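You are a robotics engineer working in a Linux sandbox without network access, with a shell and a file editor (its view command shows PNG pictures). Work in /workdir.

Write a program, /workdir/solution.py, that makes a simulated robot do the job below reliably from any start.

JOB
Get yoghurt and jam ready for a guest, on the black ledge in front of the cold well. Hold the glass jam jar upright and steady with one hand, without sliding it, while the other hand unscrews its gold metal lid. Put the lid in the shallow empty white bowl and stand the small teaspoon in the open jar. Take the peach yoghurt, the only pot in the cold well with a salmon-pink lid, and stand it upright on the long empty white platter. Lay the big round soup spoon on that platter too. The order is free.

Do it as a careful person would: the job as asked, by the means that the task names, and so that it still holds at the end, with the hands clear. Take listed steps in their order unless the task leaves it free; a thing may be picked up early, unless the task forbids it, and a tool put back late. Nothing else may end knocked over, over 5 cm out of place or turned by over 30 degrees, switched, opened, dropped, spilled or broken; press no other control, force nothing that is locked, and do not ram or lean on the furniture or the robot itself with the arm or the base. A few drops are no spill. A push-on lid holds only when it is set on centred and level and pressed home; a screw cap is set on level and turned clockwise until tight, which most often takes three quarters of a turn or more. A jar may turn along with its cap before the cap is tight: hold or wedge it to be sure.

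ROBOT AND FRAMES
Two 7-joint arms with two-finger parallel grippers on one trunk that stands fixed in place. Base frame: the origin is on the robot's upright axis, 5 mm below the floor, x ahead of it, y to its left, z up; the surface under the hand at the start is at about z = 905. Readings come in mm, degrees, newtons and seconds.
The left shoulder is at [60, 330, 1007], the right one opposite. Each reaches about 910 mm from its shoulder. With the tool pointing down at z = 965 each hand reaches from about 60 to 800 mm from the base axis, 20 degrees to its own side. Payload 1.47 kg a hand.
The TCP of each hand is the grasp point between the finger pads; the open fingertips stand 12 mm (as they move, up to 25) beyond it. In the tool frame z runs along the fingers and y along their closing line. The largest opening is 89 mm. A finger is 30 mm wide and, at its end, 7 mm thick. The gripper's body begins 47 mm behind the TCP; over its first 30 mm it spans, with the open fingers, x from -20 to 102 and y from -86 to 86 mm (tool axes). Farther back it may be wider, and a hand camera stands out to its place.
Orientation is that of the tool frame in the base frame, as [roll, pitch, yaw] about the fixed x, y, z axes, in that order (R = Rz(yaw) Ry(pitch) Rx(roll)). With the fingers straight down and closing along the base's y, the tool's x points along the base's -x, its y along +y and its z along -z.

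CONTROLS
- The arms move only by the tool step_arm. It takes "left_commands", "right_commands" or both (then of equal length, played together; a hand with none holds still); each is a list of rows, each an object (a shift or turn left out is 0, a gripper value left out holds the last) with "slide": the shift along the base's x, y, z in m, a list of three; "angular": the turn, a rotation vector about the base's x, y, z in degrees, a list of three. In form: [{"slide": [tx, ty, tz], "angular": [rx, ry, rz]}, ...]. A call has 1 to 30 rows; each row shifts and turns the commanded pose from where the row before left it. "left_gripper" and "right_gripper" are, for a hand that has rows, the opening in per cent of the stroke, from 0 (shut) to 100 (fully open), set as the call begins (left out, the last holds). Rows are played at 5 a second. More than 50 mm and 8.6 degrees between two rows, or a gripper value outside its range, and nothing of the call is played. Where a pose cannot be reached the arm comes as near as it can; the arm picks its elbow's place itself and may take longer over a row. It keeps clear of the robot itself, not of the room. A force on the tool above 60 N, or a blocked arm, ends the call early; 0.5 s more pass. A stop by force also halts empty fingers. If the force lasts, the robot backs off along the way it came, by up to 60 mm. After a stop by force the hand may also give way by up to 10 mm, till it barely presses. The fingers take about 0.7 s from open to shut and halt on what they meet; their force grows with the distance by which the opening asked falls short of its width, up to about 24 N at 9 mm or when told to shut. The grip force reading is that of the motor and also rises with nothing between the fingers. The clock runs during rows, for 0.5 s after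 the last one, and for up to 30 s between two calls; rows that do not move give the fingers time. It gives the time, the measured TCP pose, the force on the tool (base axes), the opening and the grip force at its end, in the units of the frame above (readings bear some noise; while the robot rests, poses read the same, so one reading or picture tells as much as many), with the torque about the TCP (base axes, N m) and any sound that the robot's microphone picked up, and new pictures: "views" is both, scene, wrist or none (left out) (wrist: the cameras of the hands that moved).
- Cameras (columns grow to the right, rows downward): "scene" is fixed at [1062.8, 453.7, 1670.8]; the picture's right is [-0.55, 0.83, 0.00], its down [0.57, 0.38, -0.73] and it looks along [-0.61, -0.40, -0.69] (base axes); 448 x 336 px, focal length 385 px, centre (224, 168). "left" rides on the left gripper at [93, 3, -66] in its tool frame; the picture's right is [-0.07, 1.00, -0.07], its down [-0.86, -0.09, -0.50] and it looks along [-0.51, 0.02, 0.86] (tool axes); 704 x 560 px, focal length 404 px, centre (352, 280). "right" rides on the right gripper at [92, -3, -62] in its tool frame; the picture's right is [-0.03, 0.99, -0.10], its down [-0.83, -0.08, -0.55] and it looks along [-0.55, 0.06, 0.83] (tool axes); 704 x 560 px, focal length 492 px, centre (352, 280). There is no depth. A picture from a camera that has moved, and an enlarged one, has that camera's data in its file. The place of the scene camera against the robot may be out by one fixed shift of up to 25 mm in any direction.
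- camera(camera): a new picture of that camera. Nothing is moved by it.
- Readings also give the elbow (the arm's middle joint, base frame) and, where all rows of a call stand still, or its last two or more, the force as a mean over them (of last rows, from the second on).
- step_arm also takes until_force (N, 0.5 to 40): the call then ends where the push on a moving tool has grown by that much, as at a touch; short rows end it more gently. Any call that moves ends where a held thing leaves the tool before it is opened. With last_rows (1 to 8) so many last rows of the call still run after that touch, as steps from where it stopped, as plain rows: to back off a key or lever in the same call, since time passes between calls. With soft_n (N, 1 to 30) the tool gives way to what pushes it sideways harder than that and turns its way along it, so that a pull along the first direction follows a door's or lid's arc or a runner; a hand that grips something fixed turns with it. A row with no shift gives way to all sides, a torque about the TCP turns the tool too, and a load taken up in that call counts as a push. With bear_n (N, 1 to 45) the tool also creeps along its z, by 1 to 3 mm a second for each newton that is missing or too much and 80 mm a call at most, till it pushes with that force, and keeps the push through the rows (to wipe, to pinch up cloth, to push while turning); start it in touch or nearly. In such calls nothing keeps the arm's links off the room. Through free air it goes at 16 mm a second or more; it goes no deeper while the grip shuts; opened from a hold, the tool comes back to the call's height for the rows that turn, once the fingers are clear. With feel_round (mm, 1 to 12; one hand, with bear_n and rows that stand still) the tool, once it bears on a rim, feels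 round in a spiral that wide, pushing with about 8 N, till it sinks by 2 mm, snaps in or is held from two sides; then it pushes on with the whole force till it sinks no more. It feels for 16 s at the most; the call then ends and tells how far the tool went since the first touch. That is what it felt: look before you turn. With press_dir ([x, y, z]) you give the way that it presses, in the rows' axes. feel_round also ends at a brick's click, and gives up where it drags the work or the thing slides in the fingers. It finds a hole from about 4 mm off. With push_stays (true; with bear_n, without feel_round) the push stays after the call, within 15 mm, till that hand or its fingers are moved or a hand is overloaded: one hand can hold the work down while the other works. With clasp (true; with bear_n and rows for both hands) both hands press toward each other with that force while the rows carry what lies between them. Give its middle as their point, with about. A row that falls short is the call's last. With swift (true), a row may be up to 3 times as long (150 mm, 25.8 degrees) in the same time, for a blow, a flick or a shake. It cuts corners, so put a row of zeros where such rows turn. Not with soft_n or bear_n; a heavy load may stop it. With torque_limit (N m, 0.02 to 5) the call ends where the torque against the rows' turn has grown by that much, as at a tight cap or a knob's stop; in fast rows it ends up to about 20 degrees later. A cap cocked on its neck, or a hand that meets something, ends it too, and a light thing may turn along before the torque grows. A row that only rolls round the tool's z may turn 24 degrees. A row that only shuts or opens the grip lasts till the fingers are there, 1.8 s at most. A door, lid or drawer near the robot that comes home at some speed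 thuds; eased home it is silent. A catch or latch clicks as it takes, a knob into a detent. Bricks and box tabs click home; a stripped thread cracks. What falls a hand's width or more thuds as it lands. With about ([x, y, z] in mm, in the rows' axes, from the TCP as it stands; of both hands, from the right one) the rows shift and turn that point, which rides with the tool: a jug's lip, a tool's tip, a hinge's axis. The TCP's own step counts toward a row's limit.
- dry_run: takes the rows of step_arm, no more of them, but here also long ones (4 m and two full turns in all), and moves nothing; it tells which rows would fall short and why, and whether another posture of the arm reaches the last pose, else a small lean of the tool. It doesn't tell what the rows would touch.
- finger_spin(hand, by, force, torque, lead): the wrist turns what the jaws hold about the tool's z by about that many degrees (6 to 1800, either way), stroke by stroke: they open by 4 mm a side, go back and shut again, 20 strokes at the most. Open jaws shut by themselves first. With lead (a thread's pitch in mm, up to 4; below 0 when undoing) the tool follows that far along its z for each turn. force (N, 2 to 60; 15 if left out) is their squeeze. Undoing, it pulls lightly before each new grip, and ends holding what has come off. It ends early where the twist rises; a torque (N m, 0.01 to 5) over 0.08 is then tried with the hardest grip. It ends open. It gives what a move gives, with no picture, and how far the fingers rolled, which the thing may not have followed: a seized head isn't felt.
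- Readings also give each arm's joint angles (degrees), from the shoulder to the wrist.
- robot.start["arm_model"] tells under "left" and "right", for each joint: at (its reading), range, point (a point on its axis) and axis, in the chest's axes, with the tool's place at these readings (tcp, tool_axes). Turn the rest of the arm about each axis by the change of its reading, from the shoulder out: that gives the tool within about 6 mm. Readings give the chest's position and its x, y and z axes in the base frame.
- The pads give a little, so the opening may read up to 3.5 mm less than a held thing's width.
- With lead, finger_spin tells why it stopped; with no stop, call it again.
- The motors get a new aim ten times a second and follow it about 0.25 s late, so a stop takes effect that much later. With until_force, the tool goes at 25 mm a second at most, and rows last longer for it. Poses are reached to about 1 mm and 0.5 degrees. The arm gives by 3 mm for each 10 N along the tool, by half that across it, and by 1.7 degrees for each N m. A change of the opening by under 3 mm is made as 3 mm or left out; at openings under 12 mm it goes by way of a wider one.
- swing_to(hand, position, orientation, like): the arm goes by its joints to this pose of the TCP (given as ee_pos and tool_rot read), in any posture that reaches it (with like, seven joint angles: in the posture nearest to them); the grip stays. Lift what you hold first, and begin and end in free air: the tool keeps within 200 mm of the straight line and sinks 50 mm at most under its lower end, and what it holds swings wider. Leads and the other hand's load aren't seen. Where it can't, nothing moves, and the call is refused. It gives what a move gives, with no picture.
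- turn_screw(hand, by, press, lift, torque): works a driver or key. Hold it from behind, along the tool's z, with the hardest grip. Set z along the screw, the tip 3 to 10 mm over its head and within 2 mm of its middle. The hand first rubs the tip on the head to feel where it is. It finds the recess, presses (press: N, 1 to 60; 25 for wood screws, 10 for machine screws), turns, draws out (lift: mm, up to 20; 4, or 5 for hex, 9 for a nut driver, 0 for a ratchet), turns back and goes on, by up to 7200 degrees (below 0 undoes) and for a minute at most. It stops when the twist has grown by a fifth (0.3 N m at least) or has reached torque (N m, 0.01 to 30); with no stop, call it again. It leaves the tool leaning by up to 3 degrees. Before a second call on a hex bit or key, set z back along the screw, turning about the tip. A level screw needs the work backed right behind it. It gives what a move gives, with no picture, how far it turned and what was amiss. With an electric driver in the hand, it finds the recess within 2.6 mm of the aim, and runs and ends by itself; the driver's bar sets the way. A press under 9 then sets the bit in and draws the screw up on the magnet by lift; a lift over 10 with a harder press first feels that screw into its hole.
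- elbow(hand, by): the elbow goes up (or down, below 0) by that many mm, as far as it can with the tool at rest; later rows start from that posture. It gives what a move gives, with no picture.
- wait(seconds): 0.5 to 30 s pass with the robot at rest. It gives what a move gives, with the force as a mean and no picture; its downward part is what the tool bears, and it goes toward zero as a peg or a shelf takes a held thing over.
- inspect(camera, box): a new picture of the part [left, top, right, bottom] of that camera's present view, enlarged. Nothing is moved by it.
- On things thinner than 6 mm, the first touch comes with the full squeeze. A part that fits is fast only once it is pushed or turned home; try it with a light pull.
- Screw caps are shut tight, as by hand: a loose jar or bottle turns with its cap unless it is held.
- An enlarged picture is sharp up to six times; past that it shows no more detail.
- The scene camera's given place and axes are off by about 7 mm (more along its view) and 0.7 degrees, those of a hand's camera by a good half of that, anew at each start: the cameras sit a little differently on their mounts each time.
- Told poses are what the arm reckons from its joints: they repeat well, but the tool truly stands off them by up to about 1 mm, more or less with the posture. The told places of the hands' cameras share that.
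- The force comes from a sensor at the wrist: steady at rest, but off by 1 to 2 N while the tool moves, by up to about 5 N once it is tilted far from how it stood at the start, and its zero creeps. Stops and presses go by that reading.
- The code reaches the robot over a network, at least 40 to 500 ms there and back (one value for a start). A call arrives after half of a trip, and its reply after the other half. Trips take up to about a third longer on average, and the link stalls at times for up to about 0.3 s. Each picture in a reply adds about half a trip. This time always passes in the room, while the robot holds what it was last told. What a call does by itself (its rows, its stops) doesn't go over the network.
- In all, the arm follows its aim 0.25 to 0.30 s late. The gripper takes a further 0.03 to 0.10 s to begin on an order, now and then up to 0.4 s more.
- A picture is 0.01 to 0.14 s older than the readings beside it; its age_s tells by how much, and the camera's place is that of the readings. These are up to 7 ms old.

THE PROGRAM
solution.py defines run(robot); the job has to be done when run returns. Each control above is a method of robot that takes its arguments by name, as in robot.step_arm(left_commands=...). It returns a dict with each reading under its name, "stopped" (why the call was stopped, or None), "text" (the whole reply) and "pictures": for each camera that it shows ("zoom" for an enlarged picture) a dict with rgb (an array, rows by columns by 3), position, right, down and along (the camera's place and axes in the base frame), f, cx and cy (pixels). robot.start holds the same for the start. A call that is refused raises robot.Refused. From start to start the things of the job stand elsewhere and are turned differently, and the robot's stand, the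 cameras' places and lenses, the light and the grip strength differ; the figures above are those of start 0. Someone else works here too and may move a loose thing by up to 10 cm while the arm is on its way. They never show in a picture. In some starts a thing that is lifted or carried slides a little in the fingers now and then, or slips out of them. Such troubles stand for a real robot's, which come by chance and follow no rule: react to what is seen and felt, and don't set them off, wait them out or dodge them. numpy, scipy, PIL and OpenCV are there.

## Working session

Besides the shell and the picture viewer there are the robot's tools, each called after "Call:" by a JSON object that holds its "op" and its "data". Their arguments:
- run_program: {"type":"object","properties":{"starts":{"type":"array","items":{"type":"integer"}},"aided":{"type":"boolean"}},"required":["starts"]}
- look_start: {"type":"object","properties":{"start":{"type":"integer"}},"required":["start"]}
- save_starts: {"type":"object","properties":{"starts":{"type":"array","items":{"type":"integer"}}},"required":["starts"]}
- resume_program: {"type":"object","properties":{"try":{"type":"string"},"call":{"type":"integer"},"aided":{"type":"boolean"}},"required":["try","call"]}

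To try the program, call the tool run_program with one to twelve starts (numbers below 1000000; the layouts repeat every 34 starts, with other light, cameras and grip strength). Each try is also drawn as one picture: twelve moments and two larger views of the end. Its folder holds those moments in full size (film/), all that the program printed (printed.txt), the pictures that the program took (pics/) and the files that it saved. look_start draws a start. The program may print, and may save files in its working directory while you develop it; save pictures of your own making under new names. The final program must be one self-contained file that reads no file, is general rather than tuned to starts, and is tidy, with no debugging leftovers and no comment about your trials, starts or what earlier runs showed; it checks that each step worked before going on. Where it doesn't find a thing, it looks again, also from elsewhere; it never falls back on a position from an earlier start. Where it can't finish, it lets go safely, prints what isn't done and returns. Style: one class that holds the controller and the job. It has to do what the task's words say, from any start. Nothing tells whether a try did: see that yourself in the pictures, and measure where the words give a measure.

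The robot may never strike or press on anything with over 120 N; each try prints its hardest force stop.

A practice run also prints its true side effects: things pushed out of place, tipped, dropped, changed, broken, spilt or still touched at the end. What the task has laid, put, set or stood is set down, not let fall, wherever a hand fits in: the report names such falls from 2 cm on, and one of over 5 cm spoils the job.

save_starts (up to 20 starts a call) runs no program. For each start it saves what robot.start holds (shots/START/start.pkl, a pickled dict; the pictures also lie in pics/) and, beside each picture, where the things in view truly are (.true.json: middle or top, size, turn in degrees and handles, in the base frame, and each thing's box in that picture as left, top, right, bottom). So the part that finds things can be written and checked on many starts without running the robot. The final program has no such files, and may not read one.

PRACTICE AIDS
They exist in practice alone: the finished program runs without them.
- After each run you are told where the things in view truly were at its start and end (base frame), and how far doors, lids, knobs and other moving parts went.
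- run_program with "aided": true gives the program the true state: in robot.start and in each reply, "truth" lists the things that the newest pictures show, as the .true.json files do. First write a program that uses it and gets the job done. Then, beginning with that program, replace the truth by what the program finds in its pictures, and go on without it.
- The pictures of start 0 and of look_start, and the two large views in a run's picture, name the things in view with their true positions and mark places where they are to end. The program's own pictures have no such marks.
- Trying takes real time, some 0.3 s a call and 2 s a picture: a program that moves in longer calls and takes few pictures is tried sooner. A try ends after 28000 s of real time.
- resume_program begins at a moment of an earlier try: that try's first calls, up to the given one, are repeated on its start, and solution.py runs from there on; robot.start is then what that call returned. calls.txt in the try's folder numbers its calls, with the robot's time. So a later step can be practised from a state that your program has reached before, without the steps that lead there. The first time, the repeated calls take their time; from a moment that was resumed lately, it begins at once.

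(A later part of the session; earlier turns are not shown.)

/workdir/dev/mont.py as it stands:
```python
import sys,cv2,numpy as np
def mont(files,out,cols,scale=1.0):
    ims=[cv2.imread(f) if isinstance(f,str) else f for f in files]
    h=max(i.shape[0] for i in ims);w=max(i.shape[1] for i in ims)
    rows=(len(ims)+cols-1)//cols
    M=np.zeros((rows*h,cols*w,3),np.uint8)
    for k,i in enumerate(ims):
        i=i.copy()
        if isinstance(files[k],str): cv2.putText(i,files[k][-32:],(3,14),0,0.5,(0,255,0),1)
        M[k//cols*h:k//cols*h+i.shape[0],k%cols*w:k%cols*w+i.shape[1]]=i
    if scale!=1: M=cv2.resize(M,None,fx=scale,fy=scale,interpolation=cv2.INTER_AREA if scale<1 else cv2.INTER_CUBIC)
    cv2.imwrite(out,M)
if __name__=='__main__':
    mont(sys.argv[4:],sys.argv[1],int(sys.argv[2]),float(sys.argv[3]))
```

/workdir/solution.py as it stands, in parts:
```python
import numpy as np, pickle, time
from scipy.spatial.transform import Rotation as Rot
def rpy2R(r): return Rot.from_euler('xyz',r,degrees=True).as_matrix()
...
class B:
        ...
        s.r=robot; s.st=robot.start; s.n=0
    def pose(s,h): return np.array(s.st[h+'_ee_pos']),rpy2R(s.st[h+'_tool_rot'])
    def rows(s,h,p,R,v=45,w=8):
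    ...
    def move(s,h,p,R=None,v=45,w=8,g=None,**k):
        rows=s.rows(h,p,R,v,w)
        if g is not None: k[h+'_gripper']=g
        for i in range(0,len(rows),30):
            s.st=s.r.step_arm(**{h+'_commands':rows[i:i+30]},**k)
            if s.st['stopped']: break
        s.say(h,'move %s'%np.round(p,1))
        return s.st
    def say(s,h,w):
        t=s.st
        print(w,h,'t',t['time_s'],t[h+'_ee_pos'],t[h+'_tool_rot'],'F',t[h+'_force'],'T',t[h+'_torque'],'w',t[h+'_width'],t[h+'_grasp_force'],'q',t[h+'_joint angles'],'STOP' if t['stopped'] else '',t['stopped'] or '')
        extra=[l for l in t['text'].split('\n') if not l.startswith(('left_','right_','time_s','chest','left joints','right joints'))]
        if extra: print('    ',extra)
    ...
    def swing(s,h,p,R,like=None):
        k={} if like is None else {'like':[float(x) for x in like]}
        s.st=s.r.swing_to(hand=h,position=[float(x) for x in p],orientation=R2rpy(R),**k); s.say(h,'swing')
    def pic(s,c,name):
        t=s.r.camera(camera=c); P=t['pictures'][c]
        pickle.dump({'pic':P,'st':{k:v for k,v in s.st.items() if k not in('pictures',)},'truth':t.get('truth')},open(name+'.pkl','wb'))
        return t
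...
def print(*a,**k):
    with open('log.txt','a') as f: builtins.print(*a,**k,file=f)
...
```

View /tmp/m1.png

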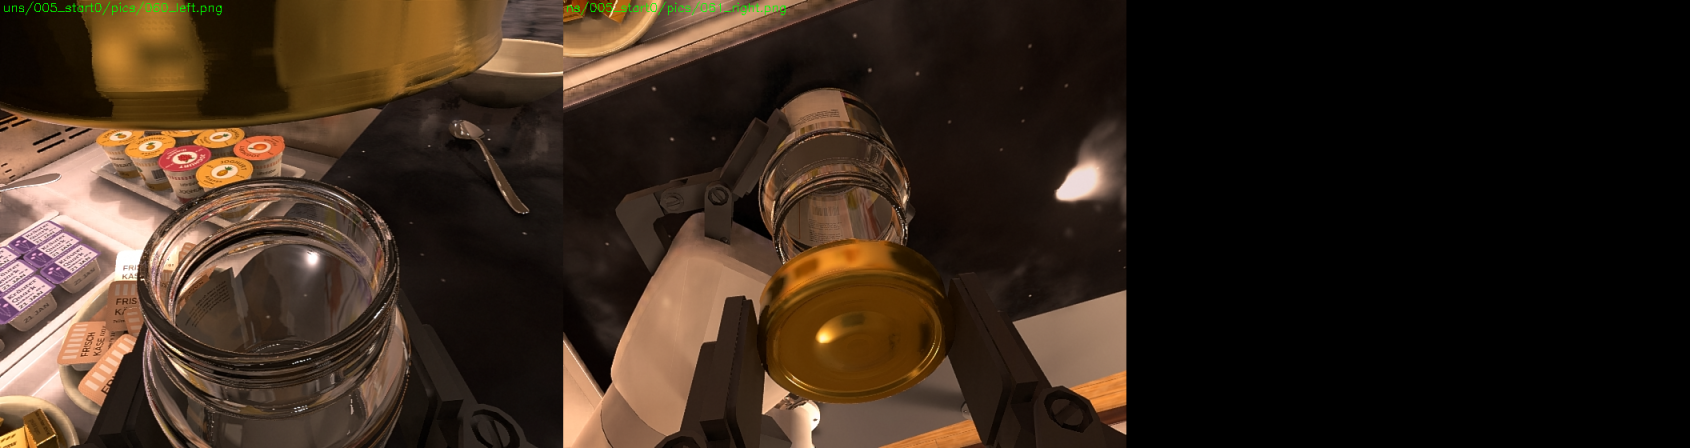

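```bash
mkdir -p /workdir/src && cd /workdir && cat > src/a_geometry.py <<'E'
"""Yoghurt and jam for a guest: two arms, their hand cameras and their wrist force sensors.

Lengths are in mm, angles in degrees (joint angles in radians), all in the base frame.
A pose is a pair (position, rotation matrix).
"""
from collections import namedtuple
from itertools import product

import cv2
import numpy as np
from scipy import ndimage
from scipy.optimize import least_squares
from scipy.spatial.transform import Rotation

UP = np.array([0.0, 0.0, 1.0])
SIDE = {"left": 1, "right": -1}
OTHER = {"left": "right", "right": "left"}
STROKE = 89.0

# An upright block with rounded corners: middle (x, y), heading, half sizes, corner radius, top.
Block = namedtuple("Block", "xy yaw half radius top")


# ---------------------------------------------------------------------------- geometry

def turn(vector):
    return Rotation.from_rotvec(vector, degrees=True).as_matrix()


def turn_between(first, second):
    return Rotation.from_matrix(second @ first.T).as_rotvec(degrees=True)


def toward(heading):
    return np.array([np.cos(np.radians(heading)), np.sin(np.radians(heading)), 0.0])


def heading_of(vector):
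    return float(np.degrees(np.arctan2(vector[1], vector[0])))


def wrap(angle):
    return (angle + 180.0) % 360.0 - 180.0


def at(xy, z):
    return np.array([xy[0], xy[1], z], float)


def aim(heading, lean=0.0):
    """Tool axes with the camera side toward the heading and the fingers leaning that way."""
    return turn(heading * UP) @ turn([0.0, -lean, 0.0]) @ np.diag([1.0, -1.0, -1.0])


def subdivide(start, poses, step, angle):
    """Poses along straight legs from start, no more than step and angle apart."""
    result = []
    for (p0, r0), (p1, r1) in zip([start, *poses], poses):
        swing = turn_between(r0, r1)
        count = int(np.ceil(max(np.linalg.norm(p1 - p0) / step, np.linalg.norm(swing) / angle, 0.5)))
        result += [(p0 + (p1 - p0) * k / count, turn(swing * k / count) @ r0) for k in range(1, count + 1)]
    return result


def disc(xy, radius, top):
    return Block(np.array(xy[:2], float), 0.0, (radius, radius), radius, top)


def plan_distance(block, points):
    """Distance of points from a block's outline as seen from above, negative inside."""
    local = np.abs((points[..., :2] - block.xy) @ turn(block.yaw * UP)[:2, :2]) - block.half + block.radius
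    return np.linalg.norm(np.maximum(local, 0), axis=-1) + np.minimum(local.max(-1), 0) - block.radius


def block_distance(block, points):
    side, above = plan_distance(block, points), points[..., 2] - block.top
    return np.hypot(np.maximum(side, 0), np.maximum(above, 0)) + np.minimum(np.maximum(side, above), 0)


# ---------------------------------------------------------------------------- the robot's shape

def read_arm_model(start, hand):
    model = start["arm_model"][hand]
    chest, origin = np.array(start["chest axes"]).T, np.array(start["chest position"])
    axes = np.array(model["axis"]) @ chest.T
    return {"at": np.radians(model["at"]), "range": np.radians(model["range"]),
            "point": np.array(model["point"]) @ chest.T + origin,
            "axis": axes / np.linalg.norm(axes, axis=1, keepdims=True),
            "tcp": chest @ model["tcp"] + origin,
            "tool": Rotation.from_matrix(chest @ np.array(model["tool_axes"]).T).as_matrix()}


def forward(arm, joints):
    """Tool positions, tool axes, joint points and joint axes for rows of joint angles."""
    joints = np.atleast_2d(joints)
    rot, shift = np.tile(np.eye(3), (len(joints), 1, 1)), np.zeros((len(joints), 3))
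    points, axes = [], []
    for point, axis, angle in zip(arm["point"], arm["axis"], (joints - arm["at"]).T[..., None, None]):
        points.append(rot @ point + shift)
        axes.append(rot @ axis)
        cross = np.array([[0, -axis[2], axis[1]], [axis[2], 0, -axis[0]], [-axis[1], axis[0], 0]])
        rot = rot @ (np.eye(3) + np.sin(angle) * cross + (1 - np.cos(angle)) * (cross @ cross))
        shift = points[-1] - rot @ point
    return rot @ arm["tcp"] + shift, rot @ arm["tool"], np.stack(points, 1), np.stack(axes, 1)


def inverse(arm, seeds, pose, rounds):
    """Joint angles near each seed that give the pose, and which of them got there."""
    joints = np.array(np.atleast_2d(seeds), float)
    for _ in range(rounds):
        tcp, tool, points, axes = forward(arm, joints)
        twist = Rotation.from_matrix(pose[1] @ tool.transpose(0, 2, 1)).as_rotvec()
        miss = np.concatenate([(pose[0] - tcp) / 300, twist], 1)
        there = np.linalg.norm(miss, axis=1) < 1e-3
        if there.all():
            break
        rates = np.concatenate([np.cross(axes, tcp[:, None] - points) / 300, axes], 2)
        step = (rates @ np.linalg.solve(rates.transpose(0, 2, 1) @ rates + 1e-3 * np.eye(6), miss[..., None]))[..., 0]
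        step *= 0.4 / np.maximum(np.abs(step).max(1, keepdims=True), 0.4)
        joints = np.clip(joints + step, *arm["range"].T)
    return joints, there


def joint_margin(arm, joints):
    """Degrees left to the nearest joint limit, a nearly straight elbow counting as one."""
    room = np.minimum(joints - arm["range"][:, 0], arm["range"][:, 1] - joints).min(-1)
    return np.minimum(np.degrees(room), np.degrees(joints[..., 3]) - 32)


def fingertip(opening):
    """How far the fingertips stand beyond the TCP; they swing on 55 mm links."""
    return np.sqrt(55.0 ** 2 - (opening / 2 - 9.0) ** 2) - 30.0


def hand_balls(opening):
    """The hand as rows of (x, y, z, radius) in the tool frame."""
    half, tip = opening / 2, fingertip(opening)
    finger = [(x, half + 3.5, tip - z, 3.5) for x in (-12, 0, 12) for z in (3, 13, 23, 33)]
    finger += [(0, half + 6, tip - 15, 8), (0, half + 6, tip - 28, 8), (0, half + 9, tip - 43, 10),
               (0, half + 24, tip - 60, 12), (0, half + 31, tip - 74, 11)]
    body = [(0, 14, -79, 37), (0, 8, -110, 38), (0, 0, -145, 40)]
    body += [(x, y, -55, 12) for x in (-22, 22) for y in (11, 33)]
    camera = [(91, 5, -80, 19), (65, 0, -104, 11)]
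    rear_box = [(-51, 11, z, 7) for z in (-86, -110)]
    one_side = np.array(finger + body + camera + rear_box, float)
    return np.vstack([one_side, one_side * [1, -1, 1, 1]])


def arm_balls(arm, joints, tool_balls):
    """Centres and radii of balls that enclose the arm and its hand, for rows of joint angles."""
    tcp, tool, points, axes = forward(arm, joints)

    def foot(origin, direction, point):
        return origin + direction * np.sum((point - origin) * direction, 1, keepdims=True)

    shoulder, elbow, wrist = points[:, 1], points[:, 3], points[:, 5]
    upper, fore = foot(shoulder, axes[:, 2], elbow), foot(wrist, axes[:, 4], elbow)
    flange = foot(tcp, tool[:, :, 2], wrist)
    links = [(shoulder + k * axes[:, 1], 60) for k in (0, 75)]
    links += [(shoulder + (upper - shoulder) * k, 62) for k in (0.3, 0.55, 0.8)]
    links += [(elbow, 54), (elbow - 75 * axes[:, 3], 54), (0.8 * fore + 0.2 * wrist - 55 * axes[:, 3], 54)]
    links += [(fore + (wrist - fore) * k, 54) for k in (0.35, 0.5, 0.65, 0.8)]
    links += [(wrist + k * axes[:, 5], 46) for k in (-45, 0, 45)]
    links += [(flange + k * tool[:, :, 2], 46) for k in (0, 35, 70)]
    on_tool = tcp[:, None] + tool_balls[:, :3] @ tool.transpose(0, 2, 1)
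    centres = np.concatenate([np.stack([centre for centre, _ in links], 1), on_tool], 1)
    return centres, np.concatenate([[radius for _, radius in links], tool_balls[:, 3]])


E
cat > src/c_motion.py <<'E'
class Breakfast:
    """The controller of both arms and the job that it does."""

    def __init__(self, robot):
        self.robot = robot
        self.state = robot.start
        self.arms = {hand: read_arm_model(robot.start, hand) for hand in SIDE}
        self.command = {hand: self.pose(hand) for hand in SIDE}
        self.mount = {hand: self.camera_mount(hand) for hand in SIDE}
        self.mount_error = {hand: np.zeros(6) for hand in SIDE}
        self.load = {hand: None for hand in SIDE}
        self.random = np.random.default_rng(0)
        self.table = 905.0
        self.room = {"counter": Block(np.array([900.0, 0.0]), 0.0, (680.0, 2000.0), 0.0, self.table + 125)}
        self.done = set()

    # ------------------------------------------------------------------------ readings

    def pose(self, hand):
        rot = Rotation.from_euler("xyz", self.state[hand + "_tool_rot"], degrees=True)
        return np.array(self.state[hand + "_ee_pos"]), rot.as_matrix()

    def joints(self, hand):
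        return np.radians(self.state[hand + "_joint angles"])

    def opening(self, hand):
        return self.state[hand + "_width"]

    def force(self, hand):
        return np.array(self.state[hand + "_force"])

    def bearing(self, hand, point):
        """The heading from a hand's shoulder to a point."""
        return heading_of(point[:2] - self.arms[hand]["point"][1, :2])

    # ------------------------------------------------------------------------ planning

    def tool_balls(self, hand, opening=None):
        balls = hand_balls(self.opening(hand) if opening is None else opening)
        return balls if self.load[hand] is None else np.vstack([balls, self.load[hand]])

    def room_gap(self, centres, radii, ignore=()):
        gaps = [(block_distance(block, centres) - radii).min(-1)
                for name, block in self.room.items() if name not in ignore]
        return np.min(gaps, axis=0)

    def hand_gap(self, poses, opening, ignore=()):
        """The least gap between the room and a hand at these poses."""
        balls = hand_balls(opening)
        return self.room_gap(np.array([p + balls[:, :3] @ r.T for p, r in poses]), balls[:, 3], ignore).min()

    def arm_gap(self, hand, joints, opening=None, ignore=(), whole=True):
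        """Per posture, the least gap to the room, the trunk and the other arm (whole: with the hand)."""
        balls = self.tool_balls(hand, opening) if whole else np.zeros((0, 4))
        centres, radii = arm_balls(self.arms[hand], joints, balls)
        other = OTHER[hand]
        theirs, their_radii = arm_balls(self.arms[other], self.joints(other), self.tool_balls(other))
        between = cdist(centres.reshape(-1, 3), theirs[0]) - their_radii
        to_other = (between.min(1).reshape(centres.shape[:2]) - radii).min(1)
        to_trunk = (np.linalg.norm(centres[..., :2] - [-124, 0], axis=-1) - radii).min(1) - 30
        return np.min([self.room_gap(centres, radii, ignore), to_other, to_trunk], axis=0)

    def track(self, hand, joints, poses):
        """Follow the poses from each posture. Gives the last postures and how comfortable each way is."""
        arm = self.arms[hand]
        joints = np.atleast_2d(joints)
        comfort = np.full(len(joints), 30.0)
        for pose in [poses[0], *subdivide(poses[0], poses[1:], 50, 15)]:
            moved, there = inverse(arm, joints, pose, 8)
            there &= np.abs(moved - joints).max(1) < 0.7
            gap = self.arm_gap(hand, moved, whole=False)
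            comfort = np.where(there, np.min([comfort, joint_margin(arm, moved) - 4, gap - 5], axis=0), -1)
            joints = moved
            if comfort.max() < 0:
                break
        return joints, comfort

    def posture(self, hand, poses):
        """The best posture at the first pose from which straight moves lead through the rest, and its merit."""
        arm = self.arms[hand]
        position, rot = poses[0]
        swivel = self.bearing(hand, position - 250 * rot[:, 2]) * arm["axis"][0, 2]
        plain = np.radians([swivel, 10, 0, 100, 0, 70, 0])
        seeds = plain + self.random.normal(size=(48, 7)) * np.radians([25, 20, 25, 20, 60, 25, 90])
        joints, there = inverse(arm, np.clip(seeds, *arm["range"].T), poses[0], 25)
        if not there.any():
            return None, -np.inf
        joints = joints[there]
        comfort = self.track(hand, joints, poses)[1]
        oddness = np.linalg.norm(np.degrees(joints - plain) * [0.1, 0, 0.1, 0, 0.08, 0.05, 0.02], axis=1)
        merit = np.where(comfort > 0, comfort - oddness, -np.inf)
        return (joints[merit.argmax()] if comfort.max() > 0 else None), merit.max()

    def joint_route(self, hand, goal):
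        """Postures between which the arm swings freely from where it is to the goal, or None."""
        arm, start = self.arms[hand], self.joints(hand)
        need = min(20.0, self.arm_gap(hand, [start, goal]).min() - 3)

        def free(route):
            legs = [np.linspace(a, b, 2 + int(np.abs(b - a).max() / 0.06)) for a, b in zip([start, *route], route)]
            return all(self.arm_gap(hand, leg).min() > need for leg in legs)

        def raised(joints, rise):
            tcp, tool = forward(arm, joints)[:2]
            back = -0.4 * rise * toward(self.bearing(hand, tcp[0]))
            return inverse(arm, joints, (tcp[0] + rise * UP + back, tool[0]), 20)[0][0]

        routes = [[goal]] + [[raised((start + goal) / 2, rise), goal] for rise in (70, 140)]
        routes += [[raised(start, rise), raised(goal, rise), goal] for rise in (70, 140)]
        routes += [[np.clip((start + goal) / 2 + self.random.normal(size=7) * 0.4, *arm["range"].T * 0.95), goal]
                   for _ in range(40)]
        return next((route for route in routes if free(route)), None)

    def in_reach(self, hand, poses):
        """Whether the controller itself finds that straight moves lead through the poses."""
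        rows = self.rows(hand, subdivide(self.command[hand], poses, 200, 40))[:30]
        return "fall short" not in self.robot.dry_run(**{hand + "_commands": rows})["text"]

    # ------------------------------------------------------------------------ moving

    def rows(self, hand, poses):
        return [{"slide": ((p1 - p0) / 1000).tolist(), "angular": turn_between(r0, r1).tolist()}
                for (p0, r0), (p1, r1) in zip([self.command[hand], *poses], poses)]

    def move(self, hand, poses, step=30.0, angle=8.0, settle=0, **options):
        """Straight moves through the poses, step mm a row. Tells whether the hand got to the last one."""
        path = subdivide(self.command[hand], poses, step, angle) + [poses[-1]] * settle
        for first in range(0, len(path), 30):
            part = path[first:first + 30]
            self.state = self.robot.step_arm(**{hand + "_commands": self.rows(hand, part)}, **options)
            if self.state["stopped"] or "out of reach" in self.state["text"]:
                self.command[hand] = self.pose(hand)
                return False
            self.command[hand] = part[-1]
        return True

    def shift(self, hand, vector, **options):
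        position, rot = self.command[hand]
        return self.move(hand, [(position + vector, rot)], **options)

    def grip(self, hand, opening):
        """Drive the fingers toward an opening and give the one at which they stand."""
        percent = float(np.clip(100 * opening / STROKE, 0, 100))
        self.state = self.robot.step_arm(**{hand + "_commands": [{}], hand + "_gripper": percent})
        return self.opening(hand)

    def swing(self, hand, joints, splits=2):
        """Go by the joints to a posture, in halves where the controller refuses the whole."""
        tcp, tool = forward(self.arms[hand], joints)[:2]
        angles = Rotation.from_matrix(tool[0]).as_euler("xyz", degrees=True)
        try:
            self.state = self.robot.swing_to(hand=hand, position=tcp[0].tolist(), orientation=angles.tolist(),
                                             like=np.degrees(joints).tolist())
        except self.robot.Refused:
            middle = (self.joints(hand) + joints) / 2
            return splits > 0 and self.swing(hand, middle, splits - 1) and self.swing(hand, joints, splits - 1)
        arrived = not self.state["stopped"] and np.linalg.norm(self.pose(hand)[0] - tcp[0]) < 5
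        self.command[hand] = (tcp[0], tool[0]) if arrived else self.pose(hand)
        return arrived

    def travel(self, hand, goal):
        """Bring an empty hand through free air to a posture."""
        route = None if goal is None else self.joint_route(hand, goal)
        if route is None:
            return False
        for joints in route:
            start = self.joints(hand)
            count = 1 + int(np.abs(joints - start)[:6].max() / 1.2)
            if not all(self.swing(hand, stop) for stop in np.linspace(start, joints, count + 1)[1:]):
                return False
        return True

    def park(self, hand):
        pose = np.array([270.0, 560.0 * SIDE[hand], self.table + 280]), aim(45 * SIDE[hand], 10)
        if np.linalg.norm(self.pose(hand)[0] - pose[0]) > 20:
            self.travel(hand, self.posture(hand, [pose])[0])

    # ------------------------------------------------------------------------ cameras

    def camera_mount(self, hand):
        """The pose of a hand's camera in its tool frame."""
        picture = self.robot.start["pictures"][hand]
        position, rot = self.pose(hand)
        axes = np.array([picture["right"], picture["down"], picture["along"]]).T
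        return rot.T @ (picture["position"] - position), rot.T @ axes

    def view_pose(self, hand, point, distance, heading, lean):
        """The tool pose that shows a point a little above the picture's middle, clear of the fingers."""
        rot = aim(heading, lean)
        offset, axes = self.mount[hand]
        return point - rot @ (offset + axes @ [0.0, -0.1 * distance, distance]), rot

E
sed -i 's/^from scipy.spatial.transform import Rotation/from scipy.spatial.distance import cdist\nfrom scipy.spatial.transform import Rotation/' src/a_geometry.py
cat > dev/trace.py <<'E'


# ---- development wrapper
import builtins, json, time as _time, traceback
def log(*a):
    with open('log.txt','a') as f: builtins.print(*a,file=f)
NAMES={'apricot jam jar':'jar','lid':'lid','teaspoon':'tea','peach yoghurt pot':'pot','spare platter':'platter','soup spoon':'soup','spare bowl':'bowl'}
class Trace:
    def __init__(s,r):
        s.r=r;s.start=r.start;s.Refused=r.Refused;s.n=0;s.T={};s.note(r.start)
    def note(s,t):
        for x in t.get('truth') or []:
            if x['name'] in NAMES and 'centre' in x:
                k=NAMES[x['name']];o=s.T.get(k)
                if o is None or np.abs(np.subtract(o['centre'],x['centre'])).max()>1.5 or abs(o['tilt']-x['tilt'])>1 or abs(o['yaw']-x['yaw'])>2:
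                    log('      TRUE',k,[int(v) for v in x['centre']],x['yaw'],x['tilt'],x['foot_top_z'],x.get('handles',''));s.T[k]=x
    def __getattr__(s,name):
        def call(**k):
            try: t=getattr(s.r,name)(**k)
            except s.r.Refused as e:
                log('REFUSED',name,str(e)[:300]);raise
            s.n+=1
            h=k.get('hand') or ('left' if 'left_commands' in k else 'right')
            extra=[l[:200] for l in t['text'].split('\n') if not l.startswith(('left_','right_','time_s','chest','left joints','right joints','taken'))]
            opt={a:b for a,b in k.items() if not a.endswith('commands') and a not in('hand','position','orientation','like')}
            who='/'.join(f.name for f in traceback.extract_stack()[-4:-1])
            if h+'_ee_pos' in t:
                log(s.n,who,h[0],len(k.get(h+'_commands',[])),opt or '','t',t['time_s'],t[h+'_ee_pos'],[round(v) for v in t[h+'_tool_rot']],'F',t[h+'_force'],'w',t[h+'_width'],t[h+'_grasp_force'],'q',[round(v) for v in t[h+'_joint angles']],('off %d'%np.abs(np.subtract(k['like'],t[h+'_joint angles'])).max()) if 'like' in k else '',t['stopped'] or '',extra or '')
            else: log(s.n,who,name,opt or '',extra or '')
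            s.note(t)
            return t
        return call
def run(robot):
    t=Trace(robot);c=_time.process_time()
    Breakfast(t).run()
    log('cpu',_time.process_time()-c)
E
cat src/a_geometry.py src/c_motion.py > solution.py; cat >> solution.py <<'E'
    def run(self):
        for hand,L in (('left',[(450,90,0,-10,22),(740,170,-80,-30,45),(450,310,0,-25,30),(450,520,0,30,22)]),
                       ('right',[(450,-110,0,10,22),(740,-200,-80,30,45),(740,-340,-80,-15,35),(450,-330,0,25,30),(450,-540,0,-30,22)])):
            for x,y,dz,hd,lean in L:
                pose=self.view_pose(hand,np.array([x,y,self.table+dz]),400,hd,lean)
                q,m=self.posture(hand,[pose])
                log(pose[0],m,self.travel(hand,q))
                self.state=self.robot.wait(seconds=0.5)
                self.robot.camera(camera=hand)
            self.park(hand)
E
cat dev/trace.py >> solution.py
```

```text
(no output)
```

Call:
{"op": "run_program", "data": {"starts": [39,42,61], "aided": true}}

```text
start 39: the program ran to its end; ended at 50 s after 30 calls; force stops 0; side effects: none; picture: runs/006_start39/film.png
truly, at the start (base frame, mm): apricot jam jar middle [354.0, -208.0, 948.0], turned 29.0 degrees; lid middle [354.0, -208.0, 997.0], turned 93.0 degrees; spare bowl top [366.0, -578.0, 902.0], turned -102.0 degrees; teaspoon middle [288.0, -386.0, 903.0], turned -18.0 degrees; jam top [354.0, -208.0, 900.0], turned 29.0 degrees; peach yoghurt pot middle [677.0, -382.0, 799.0], turned -25.0 degrees; spare platter middle [460.0, 61.0, 907.0], turned -97.0 degrees; soup spoon middle [335.0, 33.0, 906.0], turned -104.0 degrees; spare bowl middle [366.0, -578.0, 921.0], turned -102.0 degrees; kitchen scale tare button middle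 [496.0, -637.0, 915.0], slid to -0.0 (shut 0.0, open 2.0); kitchen scale middle [595.0, -613.0, 905.0], turned -109.0 degrees; cereal bowl middle [512.0, -784.0, 930.0], turned -58.0 degrees
truly, at the end (base frame, mm): apricot jam jar middle [354.0, -208.0, 948.0], turned 29.0 degrees; lid middle [354.0, -208.0, 997.0], turned 93.0 degrees; spare bowl top [366.0, -578.0, 902.0], turned -102.0 degrees; teaspoon middle [288.0, -386.0, 903.0], turned -18.0 degrees; jam top [354.0, -208.0, 900.0], turned 29.0 degrees; peach yoghurt pot middle [677.0, -382.0, 799.0], turned -25.0 degrees; spare platter middle [460.0, 61.0, 907.0], turned -97.0 degrees; soup spoon middle [335.0, 33.0, 906.0], turned -104.0 degrees; spare bowl middle [366.0, -578.0, 921.0], turned -102.0 degrees; side plate middle [504.0, 748.0, 937.0], turned -102.0 degrees; side plate middle [504.0, 748.0, 931.0], turned -107.0 degrees; side plate middle [504.0, 748.0, 925.0], turned -95.0 degrees; side plate middle [504.0, 748.0, 919.0], turned -95.0 degrees; side plate middle [504.0, 748.0, 912.0], turned -101.0 degrees; side plate middle [504.0, 748.0, 906.0], turned -115.0 degrees; cereal bowl middle [512.0, -784.0, 930.0], turned -58.0 degrees
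truly, parts that move: kitchen scale tare button slides from 0 (shut) to 2 (open) mm: -0 at the start, -0 to -0 on the way, -0 at the end

start 42: the program ran to its end; ended at 48 s after 30 calls; force stops 0; side effects: none; picture: runs/006_start42/film.png
truly, at the start (base frame, mm): apricot jam jar middle [469.0, -286.0, 951.0], turned -24.0 degrees; lid middle [469.0, -286.0, 1000.0], turned 5.0 degrees; spare bowl top [438.0, -513.0, 906.0], turned 14.0 degrees; teaspoon middle [322.0, -290.0, 907.0], turned 85.0 degrees; peach yoghurt pot middle [715.0, -349.0, 803.0], turned -23.0 degrees; spare platter middle [476.0, 14.0, 910.0], turned -95.0 degrees; soup spoon middle [337.0, -27.0, 909.0], turned -92.0 degrees; spare bowl middle [438.0, -513.0, 925.0], turned 14.0 degrees; fridge switch middle [292.0, -129.0, 793.0], turned to 10.0 degrees (shut -10.0, open 10.0); kitchen scale tare button middle [548.0, -641.0, 919.0], slid to -0.0 (shut 0.0, open 2.0); foil lid middle [625.0, -100.0, 827.0], its own corners [[596.0, -101.0, 829.0], [631.0, -129.0, 836.0], [653.0, -98.0, 826.0], [618.0, -73.0, 819.0]], 100% lying open; foil lid middle [648.0, -59.0, 832.0], its own corners [[624.0, -58.0, 816.0], [638.0, -76.0, 856.0], [672.0, -60.0, 847.0], [658.0, -44.0, 809.0]], 64% lying open; foil lid middle [650.0, -29.0, 825.0], its own corners [[631.0, -8.0, 819.0], [633.0, -54.0, 816.0], [668.0, -50.0, 832.0], [665.0, -7.0, 834.0]], 100% lying open; cream cheese portion middle [650.0, -66.0, 827.0], turned -48.0 degrees; cream cheese portion middle [653.0, -29.0, 818.0], turned -86.0 degrees; foil lid middle [654.0, -99.0, 828.0], its own corners [[642.0, -114.0, 850.0], [669.0, -78.0, 844.0], [667.0, -86.0, 806.0], [640.0, -120.0, 813.0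]], 21% lying open
truly, at the end (base frame, mm): apricot jam jar middle [469.0, -286.0, 951.0], turned -24.0 degrees; lid middle [469.0, -286.0, 1000.0], turned 5.0 degrees; spare bowl top [438.0, -513.0, 906.0], turned 14.0 degrees; teaspoon middle [322.0, -290.0, 907.0], turned 85.0 degrees; peach yoghurt pot middle [715.0, -349.0, 803.0], turned -23.0 degrees; spare platter middle [476.0, 14.0, 910.0], turned -95.0 degrees; soup spoon middle [337.0, -27.0, 909.0], turned -92.0 degrees; spare bowl middle [438.0, -513.0, 925.0], turned 14.0 degrees; kitchen scale tare button middle [548.0, -641.0, 919.0], slid to -0.0 (shut 0.0, open 2.0); side plate middle [504.0, 775.0, 941.0], turned -100.0 degrees; side plate middle [504.0, 776.0, 935.0], turned -105.0 degrees; side plate middle [504.0, 775.0, 928.0], turned -93.0 degrees; side plate middle [504.0, 775.0, 922.0], turned -93.0 degrees; side plate middle [504.0, 776.0, 916.0], turned -99.0 degrees; side plate middle [504.0, 775.0, 910.0], turned -113.0 degrees
truly, parts that move: fridge switch turns from -10 (shut) to 10 (open) degrees: 10 at the start, 10 to 10 on the way, 10 at the end; kitchen scale tare button slides from 0 (shut) to 2 (open) mm: -0 at the start, -0 to -0 on the way, -0 at the end

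start 61: the program ran to its end; ended at 39 s after 29 calls; force stops 0; side effects: none; picture: runs/006_start61/film.png
truly, at the start (base frame, mm): apricot jam jar middle [513.0, 158.0, 950.0], turned 99.0 degrees; lid middle [513.0, 158.0, 998.0], turned 99.0 degrees; spare bowl top [410.0, -220.0, 905.0], turned 91.0 degrees; teaspoon middle [358.0, -12.0, 906.0], turned -44.0 degrees; jam top [513.0, 158.0, 903.0], turned 99.0 degrees; peach yoghurt pot middle [715.0, -180.0, 802.0], turned -16.0 degrees; spare platter middle [455.0, 486.0, 909.0], turned 85.0 degrees; soup spoon middle [299.0, 372.0, 908.0], turned -95.0 degrees; spare bowl middle [410.0, -220.0, 924.0], turned 91.0 degrees; butter portion middle [618.0, 249.0, 819.0], turned -44.0 degrees; butter portion middle [618.0, 287.0, 812.0], turned 111.0 degrees; butter portion middle [610.0, 222.0, 800.0], turned 112.0 degrees; foil lid middle [611.0, 129.0, 824.0], its own corners [[589.0, 148.0, 818.0], [597.0, 103.0, 815.0], [632.0, 111.0, 831.0], [623.0, 154.0, 833.0]], 100% lying open; butter portion middle [628.0, 259.0, 805.0], turned 163.0 degrees; butter portion middle [626.0, 187.0, 813.0], turned -2.0 degrees; butter portion middle [653.0, 234.0, 819.0], turned -134.0 degrees
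truly, at the end (base frame, mm): apricot jam jar middle [513.0, 158.0, 950.0], turned 99.0 degrees; lid middle [513.0, 158.0, 998.0], turned 99.0 degrees; spare bowl top [410.0, -220.0, 905.0], turned 91.0 degrees; teaspoon middle [358.0, -12.0, 906.0], turned -44.0 degrees; jam top [513.0, 158.0, 903.0], turned 99.0 degrees; peach yoghurt pot middle [715.0, -180.0, 802.0], turned -16.0 degrees; spare platter middle [455.0, 486.0, 909.0], turned 85.0 degrees; soup spoon middle [299.0, 372.0, 908.0], turned -95.0 degrees; kitchen scale tare button middle [567.0, -497.0, 918.0], slid to -0.0 (shut 0.0, open 2.0); side plate middle [367.0, 910.0, 940.0], turned -93.0 degrees; side plate middle [367.0, 910.0, 933.0], turned -98.0 degrees; side plate middle [367.0, 910.0, 927.0], turned -86.0 degrees
truly, parts that move: fridge switch turns from -10 (shut) to 10 (open) degrees: 10 at the start, 10 to 10 on the way, 10 at the end; fridge thermostat turns from -75 (shut) to 75 (open) degrees: -25 at the start, -25 to -25 on the way, -25 at the end; kitchen scale tare button slides from 0 (shut) to 2 (open) mm: -0 at the start, -0 to -0 on the way, -0 at the end
```

```bash
cd /workdir; d=$(ls -d runs/* | tail -1); cut -c1-250 $d/log.txt | head -32; grep -h -e cpu -e REFUSED -e False runs/*/log.txt; python3 dev/mont.py /tmp/m1.png 4 .7 $(ls $d/pics/*.png | grep -v scene)
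```

```text
      TRUE jar [513, 158, 950] 99.0 0 [899.0, 1002.0] 
      TRUE lid [513, 158, 998] 99.0 0 [991.0, 1005.0] 
      TRUE tea [358, -12, 906] -44.0 0 [899.0, 913.0] [[344.0, 1.0, 905.0]]
      TRUE pot [715, -180, 802] -16.0 0 [769.0, 835.0] 
      TRUE platter [455, 486, 909] 85.0 0 [899.0, 920.0] 
      TRUE soup [299, 372, 908] -95.0 0 [899.0, 917.0] [[301.0, 396.0, 908.0]]
      TRUE bowl [410, -220, 924] 91.0 0 [899.0, 948.0] 
1 travel/<genexpr>/swing l 0  t 4.6 [409.4, 74.9, 1216.2] [-180, -22, -10] F [0.2, 0.0, -0.2] w 88.8 0.0 q [39, -20, 3, 102, -11, 79, 32] off 2  
[ 409.4402457    75.1576386  1216.48770482] 21.26318289590711 True
2 <module>/run/run r 0 {'seconds': 0.5} t 5.7 [318.6, -28.7, 1222.0] [180, 0, -180] F [0.1, 0.3, 0.1] w 88.8 0.0 q [44, -8, 4, 83, 1, 105, -131]   
3 <module>/run/run camera {'camera': 'left'} 
4 travel/<genexpr>/swing l 0  t 8.4 [593.6, 229.5, 1097.2] [180, -45, -30] F [0.4, -0.3, 0.0] w 88.8 0.1 q [10, -14, -2, 128, 34, 28, -47] off 0  
[ 593.98021161  229.29375047 1097.1258021 ] 26.308742605765172 True
5 <module>/run/run r 0 {'seconds': 0.5} t 9.5 [318.6, -28.7, 1222.1] [180, 0, -180] F [0.0, 0.1, 0.1] w 88.8 0.1 q [44, -8, 4, 83, 1, 105, -131]   
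6 <module>/run/run camera {'camera': 'left'} 
7 travel/<genexpr>/swing l 0  t 11.5 [367.4, 324.4, 1208.4] [180, -30, -25] F [0.3, -0.6, 0.1] w 88.8 0.0 q [-6, -49, -3, 126, 14, 77, -33] off 0  
[ 368.02128881  324.32813511 1208.25595637] 28.415215035148243 True
8 <module>/run/run r 0 {'seconds': 0.5} t 12.6 [318.6, -28.7, 1222.1] [180, 0, -180] F [0.0, 0.1, 0.2] w 88.8 0.1 q [44, -8, 4, 83, 1, 105, -131]   
9 <module>/run/run camera {'camera': 'left'} 
10 travel/<genexpr>/swing l 0  t 14.4 [428.7, 482.7, 1216.7] [180, -22, 30] F [0.3, -0.5, 0.3] w 88.8 0.0 q [-21, -28, 0, 110, -3, 77, 9] off 0  
[ 428.46991161  482.55878401 1216.48770482] 29.521037198082947 True
11 <module>/run/run r 0 {'seconds': 0.5} t 15.5 [318.6, -28.7, 1222.0] [180, 0, -180] F [0.0, -0.1, -0.1] w 88.8 0.0 q [44, -8, 4, 83, 1, 105, -131]   
12 <module>/run/run camera {'camera': 'left'} 
13 travel/<genexpr>/swing l 0  t 17.8 [271.1, 559.5, 1184.5] [-180, -10, 45] F [-0.1, -0.5, -0.4] w 88.8 0.0 q [-46, -36, -1, 115, 0, 91, -2] off 1  
14 travel/<genexpr>/swing r 0  t 21.7 [425.1, -94.4, 1206.4] [-180, -22, 10] F [-0.3, 0.1, 0.1] w 88.8 0.0 q [34, -21, 3, 105, -9, 76, 28] off 2  
[ 425.45212797  -94.81033199 1206.29331314] 28.945808040888224 True
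15 <module>/run/run r 0 {'seconds': 0.5} t 22.8 [425.2, -94.6, 1206.4] [-180, -22, 10] F [-0.1, -0.3, 0.1] w 88.8 0.0 q [34, -21, 3, 105, -9, 76, 27]   
16 <module>/run/run camera {'camera': 'right'} 
17 travel/<genexpr>/swing r 0  t 25.4 [611.2, -252.2, 1093.4] [180, -45, 30] F [-0.4, 0.1, 0.1] w 88.8 0.0 q [6, -10, -1, 124, 38, 30, -53] off 0  
[ 611.26754293 -252.12853142 1093.92667269] 26.134087092867198 True
18 <module>/run/run r 0 {'seconds': 0.5} t 26.5 [611.1, -251.7, 1093.7] [180, -45, 30] F [-0.3, 0.1, -0.1] w 88.8 0.1 q [6, -10, -1, 124, 38, 30, -53]   
19 <module>/run/run camera {'camera': 'right'} 
cpu 0.5739968
cpu 0.569234978
cpu 0.547659459
```

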